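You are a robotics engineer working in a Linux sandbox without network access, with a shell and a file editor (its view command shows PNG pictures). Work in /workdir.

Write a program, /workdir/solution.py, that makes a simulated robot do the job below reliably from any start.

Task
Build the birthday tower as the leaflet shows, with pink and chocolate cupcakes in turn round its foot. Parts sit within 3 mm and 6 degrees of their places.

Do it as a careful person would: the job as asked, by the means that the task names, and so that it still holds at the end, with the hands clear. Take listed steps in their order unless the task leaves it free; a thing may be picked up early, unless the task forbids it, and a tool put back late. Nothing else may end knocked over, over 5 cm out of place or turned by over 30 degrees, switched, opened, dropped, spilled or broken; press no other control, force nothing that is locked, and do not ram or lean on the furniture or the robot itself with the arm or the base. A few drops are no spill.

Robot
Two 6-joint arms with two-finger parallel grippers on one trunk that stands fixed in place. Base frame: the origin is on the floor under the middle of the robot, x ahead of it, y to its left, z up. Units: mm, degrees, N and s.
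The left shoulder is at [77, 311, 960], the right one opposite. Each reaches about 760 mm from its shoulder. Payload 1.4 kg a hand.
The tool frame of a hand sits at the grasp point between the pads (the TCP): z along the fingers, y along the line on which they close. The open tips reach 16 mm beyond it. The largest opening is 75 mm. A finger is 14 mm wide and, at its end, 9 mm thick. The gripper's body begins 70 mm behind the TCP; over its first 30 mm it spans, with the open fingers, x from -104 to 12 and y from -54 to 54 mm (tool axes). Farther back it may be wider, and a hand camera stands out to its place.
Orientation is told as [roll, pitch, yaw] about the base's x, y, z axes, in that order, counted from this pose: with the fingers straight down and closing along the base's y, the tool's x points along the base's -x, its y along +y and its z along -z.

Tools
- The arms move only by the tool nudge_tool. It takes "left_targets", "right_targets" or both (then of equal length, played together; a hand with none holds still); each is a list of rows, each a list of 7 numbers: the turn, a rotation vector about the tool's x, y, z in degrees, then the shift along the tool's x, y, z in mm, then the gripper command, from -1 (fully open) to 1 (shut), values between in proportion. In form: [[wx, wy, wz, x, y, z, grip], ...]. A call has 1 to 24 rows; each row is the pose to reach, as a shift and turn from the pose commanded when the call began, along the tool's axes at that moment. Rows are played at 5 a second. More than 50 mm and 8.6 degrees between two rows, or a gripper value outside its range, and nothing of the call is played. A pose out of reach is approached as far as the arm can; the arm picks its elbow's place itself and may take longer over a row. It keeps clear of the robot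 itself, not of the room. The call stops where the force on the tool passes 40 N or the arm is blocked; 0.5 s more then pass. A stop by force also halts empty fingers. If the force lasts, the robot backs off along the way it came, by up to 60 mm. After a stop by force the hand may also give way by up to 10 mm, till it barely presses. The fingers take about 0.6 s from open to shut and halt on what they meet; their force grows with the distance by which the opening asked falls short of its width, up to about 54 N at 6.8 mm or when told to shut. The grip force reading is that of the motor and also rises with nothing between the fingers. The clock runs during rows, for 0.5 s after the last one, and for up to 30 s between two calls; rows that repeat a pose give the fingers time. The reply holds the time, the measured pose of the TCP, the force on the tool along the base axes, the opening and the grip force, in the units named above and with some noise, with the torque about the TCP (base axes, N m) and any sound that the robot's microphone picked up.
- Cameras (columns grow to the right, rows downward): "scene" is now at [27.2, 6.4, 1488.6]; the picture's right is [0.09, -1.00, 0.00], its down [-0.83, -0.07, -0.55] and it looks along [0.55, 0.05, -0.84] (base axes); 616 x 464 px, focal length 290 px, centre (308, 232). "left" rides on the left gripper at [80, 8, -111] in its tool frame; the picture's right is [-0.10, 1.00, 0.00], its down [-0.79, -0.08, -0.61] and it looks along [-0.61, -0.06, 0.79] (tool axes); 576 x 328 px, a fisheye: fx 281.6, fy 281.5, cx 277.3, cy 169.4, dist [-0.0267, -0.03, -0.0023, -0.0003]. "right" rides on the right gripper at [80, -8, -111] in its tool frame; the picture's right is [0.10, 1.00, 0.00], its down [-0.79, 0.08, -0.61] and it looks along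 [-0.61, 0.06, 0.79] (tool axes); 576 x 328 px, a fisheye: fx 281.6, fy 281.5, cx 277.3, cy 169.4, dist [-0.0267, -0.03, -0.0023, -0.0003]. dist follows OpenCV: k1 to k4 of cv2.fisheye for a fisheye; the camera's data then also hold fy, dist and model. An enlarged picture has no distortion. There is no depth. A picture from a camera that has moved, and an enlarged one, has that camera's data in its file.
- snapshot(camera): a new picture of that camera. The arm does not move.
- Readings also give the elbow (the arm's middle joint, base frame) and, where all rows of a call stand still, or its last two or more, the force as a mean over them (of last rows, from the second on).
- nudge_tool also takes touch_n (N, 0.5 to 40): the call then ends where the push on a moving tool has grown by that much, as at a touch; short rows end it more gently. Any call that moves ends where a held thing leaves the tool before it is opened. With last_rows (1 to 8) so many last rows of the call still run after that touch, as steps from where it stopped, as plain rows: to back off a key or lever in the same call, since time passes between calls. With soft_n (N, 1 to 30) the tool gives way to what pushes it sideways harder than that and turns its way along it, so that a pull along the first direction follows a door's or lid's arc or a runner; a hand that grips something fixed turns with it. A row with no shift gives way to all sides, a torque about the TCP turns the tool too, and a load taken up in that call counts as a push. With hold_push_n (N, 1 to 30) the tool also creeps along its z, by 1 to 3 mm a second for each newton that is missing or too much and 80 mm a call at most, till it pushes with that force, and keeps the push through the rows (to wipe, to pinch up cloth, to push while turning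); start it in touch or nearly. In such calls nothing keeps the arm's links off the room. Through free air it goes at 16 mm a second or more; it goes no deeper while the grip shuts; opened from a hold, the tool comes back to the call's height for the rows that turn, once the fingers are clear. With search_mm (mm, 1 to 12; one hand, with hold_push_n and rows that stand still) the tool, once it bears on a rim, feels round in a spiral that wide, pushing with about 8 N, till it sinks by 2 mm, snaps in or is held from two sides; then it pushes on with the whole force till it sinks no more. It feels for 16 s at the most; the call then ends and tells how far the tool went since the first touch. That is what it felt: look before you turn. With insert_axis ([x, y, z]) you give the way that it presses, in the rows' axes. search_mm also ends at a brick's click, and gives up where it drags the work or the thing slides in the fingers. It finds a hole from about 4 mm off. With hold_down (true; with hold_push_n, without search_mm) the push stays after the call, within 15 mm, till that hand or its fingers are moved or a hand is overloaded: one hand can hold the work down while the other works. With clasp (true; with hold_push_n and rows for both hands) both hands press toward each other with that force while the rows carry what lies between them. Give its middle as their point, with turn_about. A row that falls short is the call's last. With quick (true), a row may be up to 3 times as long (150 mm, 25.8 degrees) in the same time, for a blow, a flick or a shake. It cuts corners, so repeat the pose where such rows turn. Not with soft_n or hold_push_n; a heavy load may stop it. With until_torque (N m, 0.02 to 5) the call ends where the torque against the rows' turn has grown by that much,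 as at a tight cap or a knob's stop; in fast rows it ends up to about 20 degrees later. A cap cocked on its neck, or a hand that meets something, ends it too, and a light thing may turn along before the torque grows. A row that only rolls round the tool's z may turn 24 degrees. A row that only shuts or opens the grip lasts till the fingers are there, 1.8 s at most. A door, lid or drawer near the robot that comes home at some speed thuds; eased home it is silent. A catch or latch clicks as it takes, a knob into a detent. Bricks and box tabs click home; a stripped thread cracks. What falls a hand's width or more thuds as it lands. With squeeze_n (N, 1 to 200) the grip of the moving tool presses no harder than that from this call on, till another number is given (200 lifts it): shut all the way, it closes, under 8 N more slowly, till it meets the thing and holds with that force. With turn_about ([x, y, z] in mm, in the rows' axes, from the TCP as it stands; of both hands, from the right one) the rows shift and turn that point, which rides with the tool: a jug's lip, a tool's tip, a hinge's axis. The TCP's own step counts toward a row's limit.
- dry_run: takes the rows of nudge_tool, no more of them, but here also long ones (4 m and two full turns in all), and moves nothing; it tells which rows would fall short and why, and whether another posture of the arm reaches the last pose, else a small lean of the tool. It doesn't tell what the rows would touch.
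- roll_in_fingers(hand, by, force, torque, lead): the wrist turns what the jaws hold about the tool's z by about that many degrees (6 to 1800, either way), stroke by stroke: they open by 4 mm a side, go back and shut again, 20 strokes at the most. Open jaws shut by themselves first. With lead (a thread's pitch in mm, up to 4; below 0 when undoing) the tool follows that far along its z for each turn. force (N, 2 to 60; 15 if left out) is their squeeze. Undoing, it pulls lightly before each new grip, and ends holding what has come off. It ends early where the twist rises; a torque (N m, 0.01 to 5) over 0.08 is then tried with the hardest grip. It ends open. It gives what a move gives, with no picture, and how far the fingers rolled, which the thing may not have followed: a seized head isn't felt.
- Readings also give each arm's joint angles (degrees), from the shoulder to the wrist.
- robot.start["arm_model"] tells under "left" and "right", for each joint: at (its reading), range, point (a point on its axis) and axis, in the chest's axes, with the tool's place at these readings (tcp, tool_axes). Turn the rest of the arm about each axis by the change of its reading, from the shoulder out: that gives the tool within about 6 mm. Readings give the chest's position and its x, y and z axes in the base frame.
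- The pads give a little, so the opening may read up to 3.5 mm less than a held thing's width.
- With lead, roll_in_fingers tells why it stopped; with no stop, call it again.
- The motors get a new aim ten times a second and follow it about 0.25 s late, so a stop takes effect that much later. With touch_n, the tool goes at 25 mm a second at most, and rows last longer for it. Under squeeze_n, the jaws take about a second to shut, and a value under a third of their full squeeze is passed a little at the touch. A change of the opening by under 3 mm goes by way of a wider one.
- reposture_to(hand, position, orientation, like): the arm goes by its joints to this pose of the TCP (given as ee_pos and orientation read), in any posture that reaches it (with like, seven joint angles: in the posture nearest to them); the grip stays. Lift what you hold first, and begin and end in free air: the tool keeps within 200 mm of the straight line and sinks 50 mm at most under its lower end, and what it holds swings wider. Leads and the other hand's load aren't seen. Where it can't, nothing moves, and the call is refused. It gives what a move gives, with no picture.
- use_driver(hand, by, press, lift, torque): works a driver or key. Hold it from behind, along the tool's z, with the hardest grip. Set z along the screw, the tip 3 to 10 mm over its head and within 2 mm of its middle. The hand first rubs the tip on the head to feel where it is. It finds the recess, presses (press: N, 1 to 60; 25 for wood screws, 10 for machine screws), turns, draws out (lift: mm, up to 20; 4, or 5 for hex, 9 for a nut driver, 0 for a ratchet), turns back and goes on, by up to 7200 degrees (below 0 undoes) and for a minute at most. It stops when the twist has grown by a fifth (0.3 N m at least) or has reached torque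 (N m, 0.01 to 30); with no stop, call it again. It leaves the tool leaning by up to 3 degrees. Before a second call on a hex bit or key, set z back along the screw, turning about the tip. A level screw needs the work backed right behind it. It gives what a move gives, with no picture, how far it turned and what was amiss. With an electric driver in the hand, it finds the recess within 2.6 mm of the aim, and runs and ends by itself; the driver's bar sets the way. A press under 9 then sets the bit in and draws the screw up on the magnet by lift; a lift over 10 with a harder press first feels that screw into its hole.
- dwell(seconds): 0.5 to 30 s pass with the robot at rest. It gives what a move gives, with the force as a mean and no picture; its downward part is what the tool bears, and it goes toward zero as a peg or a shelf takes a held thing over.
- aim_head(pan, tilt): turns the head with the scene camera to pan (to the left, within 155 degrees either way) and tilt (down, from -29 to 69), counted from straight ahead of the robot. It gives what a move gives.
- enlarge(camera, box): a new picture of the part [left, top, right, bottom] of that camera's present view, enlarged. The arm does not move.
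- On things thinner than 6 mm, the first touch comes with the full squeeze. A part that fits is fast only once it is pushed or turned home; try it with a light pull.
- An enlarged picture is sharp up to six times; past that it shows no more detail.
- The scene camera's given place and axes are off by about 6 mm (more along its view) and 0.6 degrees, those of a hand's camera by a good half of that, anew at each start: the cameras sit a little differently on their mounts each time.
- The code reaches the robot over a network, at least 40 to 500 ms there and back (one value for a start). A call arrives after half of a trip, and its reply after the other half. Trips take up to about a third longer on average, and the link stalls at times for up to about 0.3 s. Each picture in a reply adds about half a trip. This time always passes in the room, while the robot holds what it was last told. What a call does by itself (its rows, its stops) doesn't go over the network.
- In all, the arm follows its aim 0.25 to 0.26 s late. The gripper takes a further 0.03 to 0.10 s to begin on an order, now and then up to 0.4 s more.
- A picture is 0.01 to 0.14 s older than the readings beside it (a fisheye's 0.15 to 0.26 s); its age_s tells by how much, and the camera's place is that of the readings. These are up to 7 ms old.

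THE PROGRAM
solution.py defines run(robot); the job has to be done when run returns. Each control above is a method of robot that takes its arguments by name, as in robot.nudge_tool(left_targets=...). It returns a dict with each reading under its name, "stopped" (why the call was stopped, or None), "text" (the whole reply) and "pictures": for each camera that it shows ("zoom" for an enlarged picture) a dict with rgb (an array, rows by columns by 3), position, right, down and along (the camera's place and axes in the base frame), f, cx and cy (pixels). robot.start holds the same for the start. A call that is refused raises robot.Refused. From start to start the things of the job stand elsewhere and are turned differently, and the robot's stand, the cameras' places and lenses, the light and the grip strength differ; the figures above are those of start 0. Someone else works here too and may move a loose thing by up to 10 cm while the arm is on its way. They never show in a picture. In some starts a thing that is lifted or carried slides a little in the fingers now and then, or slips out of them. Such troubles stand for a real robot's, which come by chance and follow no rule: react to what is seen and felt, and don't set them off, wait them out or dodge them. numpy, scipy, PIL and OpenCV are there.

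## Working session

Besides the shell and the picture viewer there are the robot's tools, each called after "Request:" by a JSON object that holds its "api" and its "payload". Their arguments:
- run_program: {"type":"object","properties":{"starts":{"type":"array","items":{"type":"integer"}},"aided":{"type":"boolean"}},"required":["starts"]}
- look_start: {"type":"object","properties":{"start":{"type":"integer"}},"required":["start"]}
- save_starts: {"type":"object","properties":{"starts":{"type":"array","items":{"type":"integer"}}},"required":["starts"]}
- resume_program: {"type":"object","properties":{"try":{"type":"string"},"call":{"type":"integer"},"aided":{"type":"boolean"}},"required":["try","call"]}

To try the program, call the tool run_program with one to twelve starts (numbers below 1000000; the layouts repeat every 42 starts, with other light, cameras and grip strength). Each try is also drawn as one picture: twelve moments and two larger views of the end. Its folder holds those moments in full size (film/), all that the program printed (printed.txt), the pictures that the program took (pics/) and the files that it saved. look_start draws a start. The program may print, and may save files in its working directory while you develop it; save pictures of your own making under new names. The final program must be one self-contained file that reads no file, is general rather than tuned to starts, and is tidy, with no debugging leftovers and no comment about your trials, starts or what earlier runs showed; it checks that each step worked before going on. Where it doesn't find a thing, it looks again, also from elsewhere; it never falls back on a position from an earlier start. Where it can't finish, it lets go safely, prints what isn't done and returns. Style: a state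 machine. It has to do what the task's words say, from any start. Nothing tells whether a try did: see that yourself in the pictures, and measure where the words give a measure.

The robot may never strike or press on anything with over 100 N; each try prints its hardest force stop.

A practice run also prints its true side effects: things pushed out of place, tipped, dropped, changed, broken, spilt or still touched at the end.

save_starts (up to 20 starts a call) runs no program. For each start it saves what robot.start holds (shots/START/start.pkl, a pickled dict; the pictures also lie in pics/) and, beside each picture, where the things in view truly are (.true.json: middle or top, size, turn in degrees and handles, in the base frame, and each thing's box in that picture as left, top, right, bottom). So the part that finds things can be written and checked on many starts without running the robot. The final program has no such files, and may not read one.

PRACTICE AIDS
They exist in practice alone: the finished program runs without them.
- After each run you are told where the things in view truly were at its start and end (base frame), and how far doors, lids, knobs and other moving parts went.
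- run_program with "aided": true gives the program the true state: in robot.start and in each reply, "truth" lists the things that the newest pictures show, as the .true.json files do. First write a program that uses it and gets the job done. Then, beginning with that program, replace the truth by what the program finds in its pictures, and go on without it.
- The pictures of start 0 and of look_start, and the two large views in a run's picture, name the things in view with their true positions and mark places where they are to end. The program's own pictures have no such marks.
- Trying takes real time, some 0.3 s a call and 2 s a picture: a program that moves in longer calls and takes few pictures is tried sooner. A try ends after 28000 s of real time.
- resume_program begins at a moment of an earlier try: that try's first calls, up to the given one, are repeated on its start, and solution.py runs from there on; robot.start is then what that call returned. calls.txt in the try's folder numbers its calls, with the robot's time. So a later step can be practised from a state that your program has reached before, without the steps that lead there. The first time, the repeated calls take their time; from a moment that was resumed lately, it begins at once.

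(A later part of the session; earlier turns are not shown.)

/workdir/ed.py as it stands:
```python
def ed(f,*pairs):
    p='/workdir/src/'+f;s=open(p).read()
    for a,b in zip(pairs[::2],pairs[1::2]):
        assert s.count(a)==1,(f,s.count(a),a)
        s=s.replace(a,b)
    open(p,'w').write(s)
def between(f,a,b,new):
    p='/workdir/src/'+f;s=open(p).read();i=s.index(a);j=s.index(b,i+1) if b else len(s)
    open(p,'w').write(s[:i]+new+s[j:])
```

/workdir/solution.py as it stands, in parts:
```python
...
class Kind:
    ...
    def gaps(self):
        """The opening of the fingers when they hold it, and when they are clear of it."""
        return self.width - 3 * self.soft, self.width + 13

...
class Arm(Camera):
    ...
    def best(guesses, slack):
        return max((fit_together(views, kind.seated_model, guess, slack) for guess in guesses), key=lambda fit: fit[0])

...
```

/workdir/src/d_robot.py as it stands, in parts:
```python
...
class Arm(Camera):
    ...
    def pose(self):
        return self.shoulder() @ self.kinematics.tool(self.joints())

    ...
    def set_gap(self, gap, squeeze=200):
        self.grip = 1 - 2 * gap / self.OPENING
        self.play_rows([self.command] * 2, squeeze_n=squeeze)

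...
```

View /workdir/tmp/o.png

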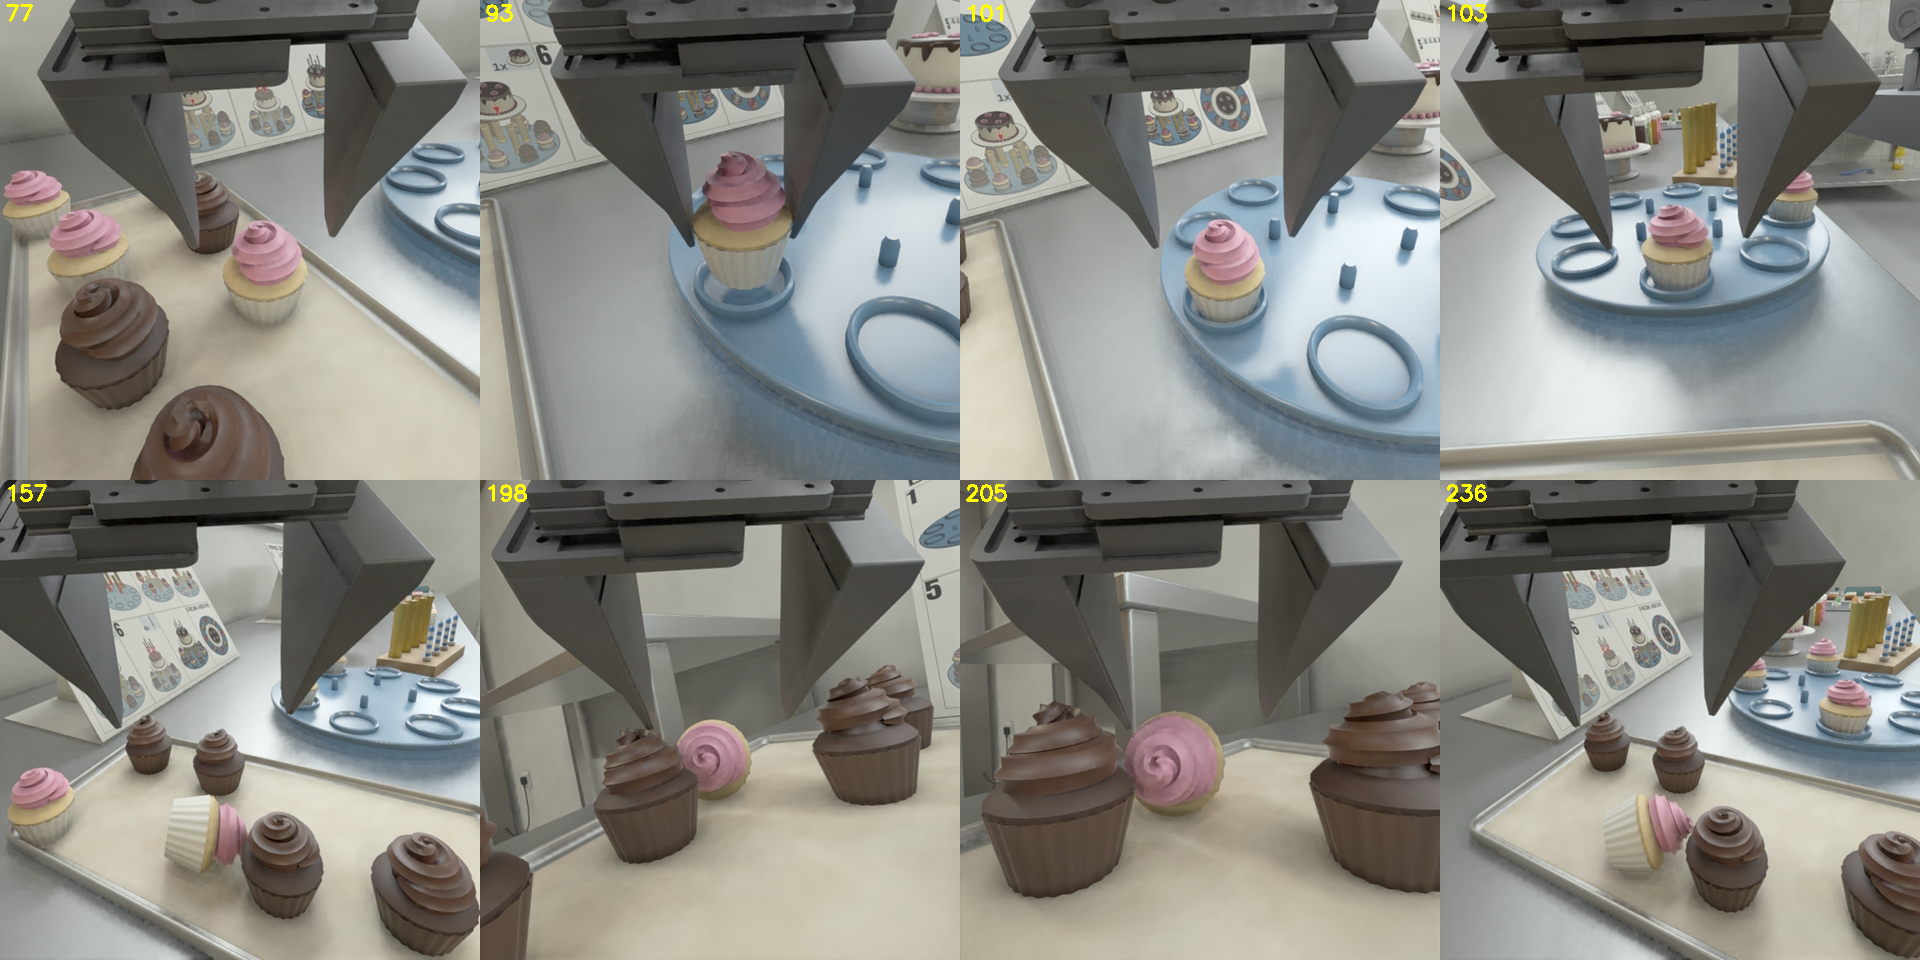

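```bash
cd /workdir; grep -n "def study" -A60 src/g_job.py; grep -n "def close_on" -A45 src/d_robot.py; grep -n "def hide" -A30 src/*.py
```

```text
264:    def study(self):
265-        """Looks at a toppled cupcake from its side, the one view that leaves no doubt how it lies."""
266-        arm, part, kind, places = self.arm, self.part, self.part.kind, self.layout.floor()
267-        middle, part.looks = part.pose @ kind.middle, 1
268-        ahead, places = bearing(middle - arm.base), places[norm((places - middle)[:, :2], axis=1) < 40]
269-        heading = ahead + np.clip(wrap(bearing(part.pose.R[:, 2]) + 90 - ahead, 180), -55, 55)
270-        if self.face(arm, middle, heading, 35, middle[2] + 50, 40):
271-            view = arm.look(middle, 80)
272-            sightings = spot(view, kind, places) + spot(view, kind, places, fallen=True)
273-            note('study', *[(round(s.share, 2), (s.pose @ kind.middle).round().tolist(), round(s.pose.tilt), round(bearing(s.pose.R[:, 2]))) for s in sightings])
274-            if not sightings:
275-                self.give_up(f'the {kind.name} is not where it was')
276-            part.pose = max(sightings, key=lambda sighting: sighting.share + 0.1 * (sighting.pose.tilt < 45)).pose
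277-        return self.choose
278-
279-    def ring_angles(self, rings):
280-        """How far round these rings lie from the side of the stand that faces the left arm."""
281-        stand = self.gauge.stand()
282-        return wrap(stand.yaw + bearing(rings) - bearing(self.arms['left'].base - stand.p))
283-
284-    def plan_turn(self, kind):
285-        """The empty ring by which to move the stand and the angle to turn it by, if that is called for."""
286-        layout = self.layout
287-        rings = np.concatenate([flavour.seats[layout.vacant(flavour)] for flavour in (PINK, CHOCOLATE)])
288-        angles = self.ring_angles(rings)
289-        handles = np.flatnonzero(abs(angles) <= SECTOR + 8)
290-        if not len(handles):
291-            return None
292-        if kind is PILLAR:
293-            if layout.seated(PILLAR) or norm(self.berth - self.gauge.stand().p) < 35:
294-                return None
295-            return rings[abs(angles).argmin()], 0.0
296-        wanted = self.ring_angles(kind.seats[layout.vacant(kind)])
297-        if len(rings) == 1 and layout.loose(CAKE):
298-            turns = [goal - angles[0] for goal in range(-45, 46, 5)]
299-            *worth, now = (plan[0] for plan in self.plan_cake(*turns, 0))
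300-            eased = np.convolve(np.pad(worth, 2, 'wrap'), np.ones(5) / 5, 'valid') - 0.003 * np.abs(turns)
301-            self.aligned += 1
302-            if now < eased.max() - 0.7 * self.aligned or abs(angles[0]) > SECTOR:
303-                return rings[0], turns[eased.argmax()]
304-            return None
305-        if (abs(wanted) <= SECTOR).any() and len(handles) > 1:
306-            return None
307-
308-        def worth(option):
309-            beyond = np.sort(np.maximum(abs(wrap(wanted + option[1])) - 47, 0))[:2]
310-            return -beyond.sum() - 0.5 * beyond[0] - 0.05 * abs(option[1])
311-
312-        options = [(rings[handle], goal - angles[handle]) for handle in handles for goal in range(-60, 61, 5)]
313-        return max(options, key=worth)
314-
315-    def turn(self):
316-        """Grips an empty ring and slides or turns the stand by it."""
317-        arm, (ring, angle), stand = self.arm, self.turning, self.gauge.stand()
318-        goal = upright(*self.berth, stand.yaw + angle)
319-        stages = [Pose(*stage) for stage in zip(*between(stand, goal, np.linspace(0, 1, int(abs(angle) / 12) + 2)))]
320-        options = [(twist, pitch) for twist in range(-40, 41, 10) for pitch in range(10, 41, 10)]
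321-        grips = [Pose(ring + UP * 1.5, lean(bearing(-ring) + twist, pitch)) @ Pose([-3, 0, -16])
322-                 for twist, pitch in options]
323-        fixed = self.layout.surroundings()[1:]
324-        worth = np.minimum(
267:    def close_on(self, kind):
268-        """Grips a hard part by force, a soft one by an opening so little short of its width that it isn't crushed."""
269-        if not kind.soft:
270-            self.set_gap(0, kind.squeeze)
271-            return
272-        for gap in (kind.gaps[0] + 0.6, kind.gaps[0]):
273-            self.set_gap(gap, kind.squeeze)
274-            gaps, forces = [], []
275-            while len(gaps) < 4 or np.ptp(gaps[-4:]) > 0.3 and len(gaps) < 14:
276-                self.wait()
277-                gaps.append(self.gap)
278-                forces.append(self.force)
279-            note('cradle', np.array(gaps), np.mean(forces[-4:]))
280-            if np.mean(forces[-4:]) > 2 * self.TOUCH:
281-                return
282-
283-    def cradles(self):
284-        """Whether the half open fingers bear on something; so small a force is read again before it is doubted."""
285-        for _ in range(6):
286-            if self.grip < 1 and self.force < self.TOUCH:
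287-                note('weak', self.gap, self.force)
288-                self.wait()
289-        return self.grip < 1 and self.force >= self.TOUCH
290-
291-    def grips(self, kind):
292-        """Whether the fingers have a part of this kind between them."""
293-        return self.cradles() if kind.soft else -3.5 < self.gap - kind.width < 3
294-
295-    def relax(self):
296-        """Stops pushing on whatever the hand bears against."""
297-        self.send([self.motors + self.sag + self.droop(self.joints())])
298-
299-    def rehome(self, pose):
300-        """Goes to a pose in free air by an absolute command, from which later rows are counted."""
301-        joints = self.kinematics.joints(pose)
302-        angles = Rotation.from_matrix(pose.R @ FINGERS_DOWN).as_euler('xyz', degrees=True)
303-        self.read(self.robot.reposture_to(hand=self.name, position=pose.p.tolist(), orientation=angles.tolist(),
304-                                          like=np.insert(joints, 2, 0).tolist()))
305-        self.command, self.sag = pose, np.zeros(6)
306-
307-
src/f_space.py:76:def hide_arm(view, arm):
src/f_space.py-77-    """Marks what an arm hides in a view from the head."""
src/f_space.py-78-    corners, points = np.array(list(product((-0.85, 0.85), repeat=3))), arm.kinematics.chain(arm.joints())[1]
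src/f_space.py-79-    for link in (points[2:4], points[3:]):
src/f_space.py-80-        view.cover(np.concatenate([point + 45 * corners for point in link]))
src/f_space.py-81-    for *centre, radius in hand_balls(arm.gap):
src/f_space.py-82-        view.cover(arm.pose @ (centre + radius * corners))
src/f_space.py-83-
src/f_space.py-84-
src/f_space.py-85-def route(arm, goal, balls, blocks):
src/f_space.py-86-    """The shortest clear way to a pose, by way of up to two raised or drawn-in poses, and its margin."""
src/f_space.py-87-    start = arm.pose
src/f_space.py-88-    ends = np.array([start.p, goal.p])
src/f_space.py-89-    slack, (room_here, room_there) = assess(arm, ends, np.array([start.R, goal.R]), balls, blocks)
src/f_space.py-90-    slack, least_room = slack - 1.5, min(3, room_here - 1, max(room_there - 1, 0))
src/f_space.py-91-
src/f_space.py-92-    @cache
src/f_space.py-93-    def is_clear(first, second, margin):
src/f_space.py-94-        p, R = between(first, second, np.linspace(0, 1, int(norm(second.p - first.p) / 12) + 6))
src/f_space.py-95-        needed = np.minimum((slack + max(margin - 8, 0) / 48 * norm(p[:, None] - ends, axis=2)).min(1), margin)
src/f_space.py-96-        joints, room = arm.solve(p, R)
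src/f_space.py-97-        return (room.min() > least_room and abs(np.diff(joints, axis=0)).max() < 45
src/f_space.py-98-                and (assess(arm, p, R, balls, blocks)[0] > needed).all())
src/f_space.py-99-
src/f_space.py-100-    def vias(pose):
src/f_space.py-101-        inward = radial(bearing(arm.base - pose.p))
src/f_space.py-102-        return [pose + (UP * rise + inward * pull) for rise in (0, 30, 60, 100, 150, 200) for pull in (0, 50, 110)]
src/f_space.py-103-
src/f_space.py-104-    def length(way):
src/f_space.py-105-        return sum(norm(b.p - a.p) for a, b in zip(way, way[1:]))
src/f_space.py-106-
--
src/f_space.py:215:    def hide(self, view, parts):
src/f_space.py-216-        """Marks what these parts hide in a view."""
src/f_space.py-217-        for part in parts:
src/f_space.py-218-            view.cover(part.kind.hull(self.pose(part)))
src/f_space.py-219-
src/f_space.py-220-    def among_seated(self, model, pose=Pose(), *without):
src/f_space.py-221-        """A model at this pose on the stand, less what the seated parts hide of it."""
src/f_space.py-222-        return shaded(model, [[x, y, radius, z + low, z + high] for part in self.seated(*STEPS) if part not in without
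src/f_space.py-223-                              for x, y, z in [pose.inv() @ part.pose.p] for radius, low, high in part.kind.bodies])
src/f_space.py-224-
src/f_space.py-225-    def is_gone(self, view, part):
src/f_space.py-226-        """Whether a view shows the seat of a seated part, but not the part."""
src/f_space.py-227-        pose, bare = self.pose(part), part.kind.seated_model
src/f_space.py-228-        model, eye = self.among_seated(bare, part.pose, part), pose.inv() @ view.pose.p
src/f_space.py-229-        whole, shown = (sum(len(edge[1]) for edge in edges(eye)) for edges in (bare, model))
src/f_space.py-230-        if shown < 0.5 * whole:
src/f_space.py-231-            return False
src/f_space.py-232-        sighting = Sighting(view, model, pose, [2.5, 2.5, 1, 1, 1, 3], (8, 6, 4, 3, 2))
src/f_space.py-233-        note('seated', part.kind.name, sighting.share, pose.step_to(sighting.pose))
src/f_space.py-234-        return sighting.share < 0.35
src/f_space.py-235-
src/f_space.py-236-    def note_fixtures(self, view, room):
src/f_space.py-237-        """Places the rack, the tray and the riser under their parts, and marks what else is near."""
src/f_space.py-238-        pillars, candles, (cake,), cupcakes = (np.array([part.pose.p for part in self.loose(*kinds)])
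src/f_space.py-239-                                               for kinds in ([PILLAR], [CANDLE], [CAKE], [PINK, CHOCOLATE]))
src/f_space.py-240-        rack = upright(*(pillars.mean(0) + candles.mean(0)) / 2, bearing(pillars.mean(0) - candles.mean(0)))
src/f_space.py-241-        tray = upright(*cupcakes.mean(0), bearing(np.linalg.svd(cupcakes - cupcakes.mean(0))[2][0]))
src/f_space.py-242-        stand, light = self.gauge.stand(), view.tints['light']
src/f_space.py-243-        self.front, self.spots = min(candles[:, 0].min(), cupcakes[:, 0].min()) - 25, cupcakes
src/f_space.py-244-        view.cover(rack @ np.array(list(product((-48, 48), (-103, 103), (-22, 0)))))
src/f_space.py-245-        view.cover(tray @ np.array(list(product((-180, 180), (-105, 105), [0]))))
```

```bash
cd /workdir; ls; for d in $(ls -d runs/07[45]_* tries/07[45]_* 2>/dev/null); do echo $d; grep -h "study" $d/printed.txt | grep "(" | cut -c1-220; done; sed -n 225,262p src/g_job.py
```

```text
__pycache__
build.py
dev.py
devlib.py
ed.py
fit0.py
fitm.py
geo.py
mk.sh
mont.py
notes.txt
old
pics
runs
shots
solution.py
src
start0
t1.py
t2.py
t3.py
tmp
runs/075_start30
runs/075_start31
runs/075_start33
runs/075_start34
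runs/075_start36
runs/075_start37
runs/075_start38
runs/075_start39
            if not index and not arm.learn_fingers():
                raise Setback(f'the {arm.name} fingertips do not stand out')
        arm.calibrated = True
        note(self.gauge.state)
        return self.survey if self.arms['right'].calibrated else self.calibrate

    def search(self):
        """Looks with the hands' cameras where the head cannot see; ends the job if no part is left to go on with."""
        kind, stand = self.step, self.gauge.stand().p
        for name in sorted(self.arms, key=lambda name: name != kind.hand):
            side = np.sign(self.arms[name].base[1])
            for centre in stand + [[110, 50 * side, 0], [200, 280 * side, 0], [0, 280 * side, 0]]:
                heading = bearing(centre - self.arms[name].base)
                if self.missing(kind) and self.face(self.use(name), centre, heading, 5, 960, 170):
                    view = self.arm.look(centre, 260)
                    self.layout.hide(view, self.layout.parts)
                    self.find_loose(view, kind, True)
        return self.choose if self.layout.loose(kind) else None

    def choose(self):
        """Decides on the next move of the leaflet's steps; after each step all is looked over."""
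        layout = self.layout
        kind = next((kind for kind in STEPS if layout.vacant(kind)), None)
        if kind is not self.step or kind and not layout.loose(kind):
            self.step = kind
            return self.survey
        if kind is None:
            return None
        self.turning = None if layout.strays(*STEPS) else self.plan_turn(kind)
        self.use('left' if self.turning else kind.hand)
        if self.turning:
            return self.turn
        for part in layout.loose(kind):
            if kind.soft and part.fallen and not part.looks:
                self.part = part
                return self.study
        self.plan_transfer(kind)
        return self.fetch_cake if kind is CAKE else self.fetch
```

```bash
cd /workdir; grep -n "Kind(" -A4 src/*.py | head -60; grep -n "def set_gap" -A22 src/d_robot.py; grep -n "close_on" src/*.py
```

```text
src/c_models.py:272:PILLAR = Kind('pillar', 'right', pillar_model, [(10.5, 0, PILLAR_HEIGHT)], 'gold', np.outer(np.arange(6, 70, 9), UP),
src/c_models.py-273-              rest=DECK, seats=PEGS, plunge=PEG_HEIGHT, waist=66, width=18, squeeze=30, pitch=30,
src/c_models.py-274-              fallen=[(90, 10.45)])
src/c_models.py:275:PINK = Kind('pink cupcake', 'left', pink_model, [(19, 0, 9), (23, 9, 31), (18, 31, 43), (11, 43, 51)], 'pink', ICING,
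src/c_models.py-276-            rest=TABLE + 4, seats=RINGS[::2], plunge=5.2, waist=22, width=45.3, squeeze=3, press=1, pitch=25,
src/c_models.py-277-            fallen=[(76.6, 16.8), (110, 29.6), (132, 39.7)], soft=True,
src/c_models.py-278-            toppled=toppled_model(('blue', 0, 'any', 0.6), ('rosy', 1, 'pink', 1.3), PINK_ICING))
src/c_models.py-279-CHOCOLATE = replace(PINK, name='chocolate cupcake', model=chocolate_model, colour='brown',
--
src/c_models.py:282:CAKE = Kind('cake', 'right', cake_model, [(50, -9, 0), (PLATE_RADIUS, 0, 4), (57, 4, 11), (53, 11, 62), (39, 62, 67)],
src/c_models.py-283-            'brown', 45 * radial(np.arange(0, 360, 30)) + UP * 60,
src/c_models.py-284-            rest=RISER, seats=UP[None] * PILLAR_HEIGHT, plunge=9, waist=2, width=PLATE_THICKNESS, press=6,
src/c_models.py-285-            hover=22)
src/c_models.py:286:CANDLE = Kind('candle', 'right', candle_model, [(2, -17, 0), (7, 0, 9), (4, 9, 66)],
src/c_models.py-287-              'blue', np.outer(np.arange(6, 56, 3.6), UP),
src/c_models.py-288-              rest=DECK, seats=ROSETTES + UP * ROSETTE_HEIGHT, plunge=17, waist=40, width=8, squeeze=20, pitch=32,
src/c_models.py-289-              fallen=[(94, 7.7)])
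src/c_models.py-290-STEPS = [PILLAR, PINK, CHOCOLATE, CAKE, CANDLE]
259:    def set_gap(self, gap, squeeze=200):
260-        self.grip = 1 - 2 * gap / self.OPENING
261-        self.play_rows([self.command] * 2, squeeze_n=squeeze)
262-
263-    def wait(self):
264-        """Gives the arm and its fingers time to come to rest."""
265-        self.read(self.robot.dwell(seconds=1))
266-
267-    def close_on(self, kind):
268-        """Grips a hard part by force, a soft one by an opening so little short of its width that it isn't crushed."""
269-        if not kind.soft:
270-            self.set_gap(0, kind.squeeze)
271-            return
272-        for gap in (kind.gaps[0] + 0.6, kind.gaps[0]):
273-            self.set_gap(gap, kind.squeeze)
274-            gaps, forces = [], []
275-            while len(gaps) < 4 or np.ptp(gaps[-4:]) > 0.3 and len(gaps) < 14:
276-                self.wait()
277-                gaps.append(self.gap)
278-                forces.append(self.force)
279-            note('cradle', np.array(gaps), np.mean(forces[-4:]))
280-            if np.mean(forces[-4:]) > 2 * self.TOUCH:
281-                return
src/d_robot.py:267:    def close_on(self, kind):
src/g_job.py:481:        arm.close_on(kind)
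src/g_job.py:506:        arm.close_on(CAKE)
```

```bash
cd /workdir; for d in runs/07[45]_*; do echo $d; grep -h "study" $d/printed.txt | cut -c1-220 | head -12; done; grep -n "def gaps" -A8 src/c_models.py; sed -n 465,495p src/g_job.py
```

```text
runs/075_start30
runs/075_start31
runs/075_start33
runs/075_start34
runs/075_start36
runs/075_start37
runs/075_start38
runs/075_start39
240:    def gaps(self):
241-        """The opening of the fingers when they hold it, and when they are clear of it."""
242-        return self.width - 3 * self.soft, self.width + 13
243-
244-    @property
245-    def radius(self):
246-        return max(body[0] for body in self.bodies)
247-
248-    @property
            self.give_up(f'the {kind.name} is not where it was')
        seen = Pose(sighting.pose.p, part.pose.R @ swing(sighting.pose.R[:, 2] @ part.pose.R).T)
        expected, part.pose, part.looks = part.pose, seen, part.looks + 1
        if norm(expected.step_to(seen)) > 9 * max(1, part.looks - 2):
            return self.choose
        if part.fallen:
            self.layout.misses.append(part.pose @ kind.middle)
        if kind.soft and not part.upset:
            part.pose = ranged(view, seen + kind.middle, expected @ kind.middle, [0.9, 0.9, 4]) + -kind.middle
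            self.layout.hide(view, self.layout.parts)
            nearby = part.pose.p + grid(80, 4)
            if any(other.share > 0.6 for flavour in (PINK, CHOCOLATE) for other in spot(view, flavour, nearby)):
                raise Setback('another cupcake has been put beside it')
        tool = part.pose @ self.hold
        arm.move(backed(tool, 12), tool, speed=70)
        arm.settle(tool, tolerance=1.0)
        arm.close_on(kind)
        note('gap', arm.gap, arm.pose.step_to(tool))
        if not arm.grips(kind):
            raise Setback(f'the fingers missed the {kind.name}')
        held = arm.pose.inv() @ part.pose
        self.take(held + [0, -(held @ (UP * kind.waist))[1], 0])
        arm.move(arm.pose + UP * kind.lift, speed=50)
        return self.put_back if kind.soft and part.fallen else self.carry

    def fetch_cake(self):
        """Slips the fingers along the rim of the cake's plate, pinches it and lifts the cake."""
        arm, part, dip = self.arm, self.part, -self.hold.R[2, 2]
        gap = 14 + 60 * dip
        arm.set_gap(gap)
        self.travel(arm, backed(part.pose @ self.hold, CAKE_STANDOFF))
```

```bash
cd /workdir; ls runs/075_start37 | head; for d in runs/075_*; do echo $d; grep -ah "study" $d/*.txt $d/*.log 2>/dev/null | grep "(" | cut -c1-220 | head -8; done
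```

```text
calls.txt
film
film.png
notes.txt
pics
printed.txt
solution.py
states.pkl
views.pkl
runs/075_start30
65 160 study (0.85, [316.0, 300.0, 766.0], 75, 126)
runs/075_start31
84 204 study (0.7, [499.0, 152.0, 766.0], 75, -154)
runs/075_start33
60 156 study (0.93, [411.0, 334.0, 767.0], 76, 38) (0.57, [449.0, 330.0, 767.0], 134, -65)
123 297 study (0.91, [412.0, 333.0, 767.0], 76, 38) (0.63, [453.0, 322.0, 764.0], 110, -68)
139 347 study (0.93, [411.0, 333.0, 767.0], 78, 33)
runs/075_start34
83 212 study (0.74, [495.0, 229.0, 765.0], 111, 132) (0.6, [453.0, 214.0, 767.0], 132, 24)
runs/075_start36
87 218 study (0.89, [463.0, 145.0, 763.0], 108, 172)
191 448 study (0.87, [463.0, 143.0, 764.0], 108, 173)
runs/075_start37
157 342 study (0.53, [512.0, 310.0, 764.0], 109, -138)
236 503 study (0.63, [471.0, 320.0, 767.0], 134, -65)
248 540 study (0.65, [474.0, 311.0, 764.0], 109, -73)
runs/075_start38
61 162 study (0.85, [355.0, 215.0, 765.0], 77, -43)
runs/075_start39
57 161 study (0.89, [442.0, 261.0, 766.0], 77, 180)
```

```bash
cd /workdir; export OMP_NUM_THREADS=1; python3 - <<'E'
from ed import *
ed('g_job.py', """            part.pose = max(sightings, key=lambda sighting: sighting.share + 0.1 * (sighting.pose.tilt < 45)).pose
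""", """            best = max(sightings, key=lambda sighting: sighting.share + 0.1 * (sighting.pose.tilt < 45))
            if best.share > 0.67 or best.pose.tilt < 45:
                part.pose = best.pose
""")
ed('d_robot.py', """        for gap in (kind.gaps[0] + 0.6, kind.gaps[0]):
""", """        self.set_gap(kind.width + 1.3, kind.squeeze)
        for gap in (kind.gaps[0] + 0.6, kind.gaps[0]):
""")
E
python3 build.py; python3 -c "import solution"; wc -l solution.py; grep -n "note(" solution.py | head -3; grep -n "def close_on" -A18 solution.py; mkdir -p old/076; cp solution.py old/076/solution_tidy.py; cp -r src old/076/
```

```text
unused []
undefined set()
2109 lines; longest 120 ; over 125: 0
2108 solution.py
915:    def close_on(self, kind):
916-        """Grips a hard part by force, a soft one by an opening so little short of its width that it isn't crushed."""
917-        if not kind.soft:
918-            self.set_gap(0, kind.squeeze)
919-            return
920-        self.set_gap(kind.width + 1.3, kind.squeeze)
921-        for gap in (kind.gaps[0] + 0.6, kind.gaps[0]):
922-            self.set_gap(gap, kind.squeeze)
923-            gaps, forces = [], []
924-            while len(gaps) < 4 or np.ptp(gaps[-4:]) > 0.3 and len(gaps) < 14:
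925-                self.wait()
926-                gaps.append(self.gap)
927-                forces.append(self.force)
928-            if np.mean(forces[-4:]) > 2 * self.TOUCH:
929-                return
930-
931-    def cradles(self):
932-        """Whether the half open fingers bear on something; so small a force is read again before it is doubted."""
933-        for _ in range(6):
```

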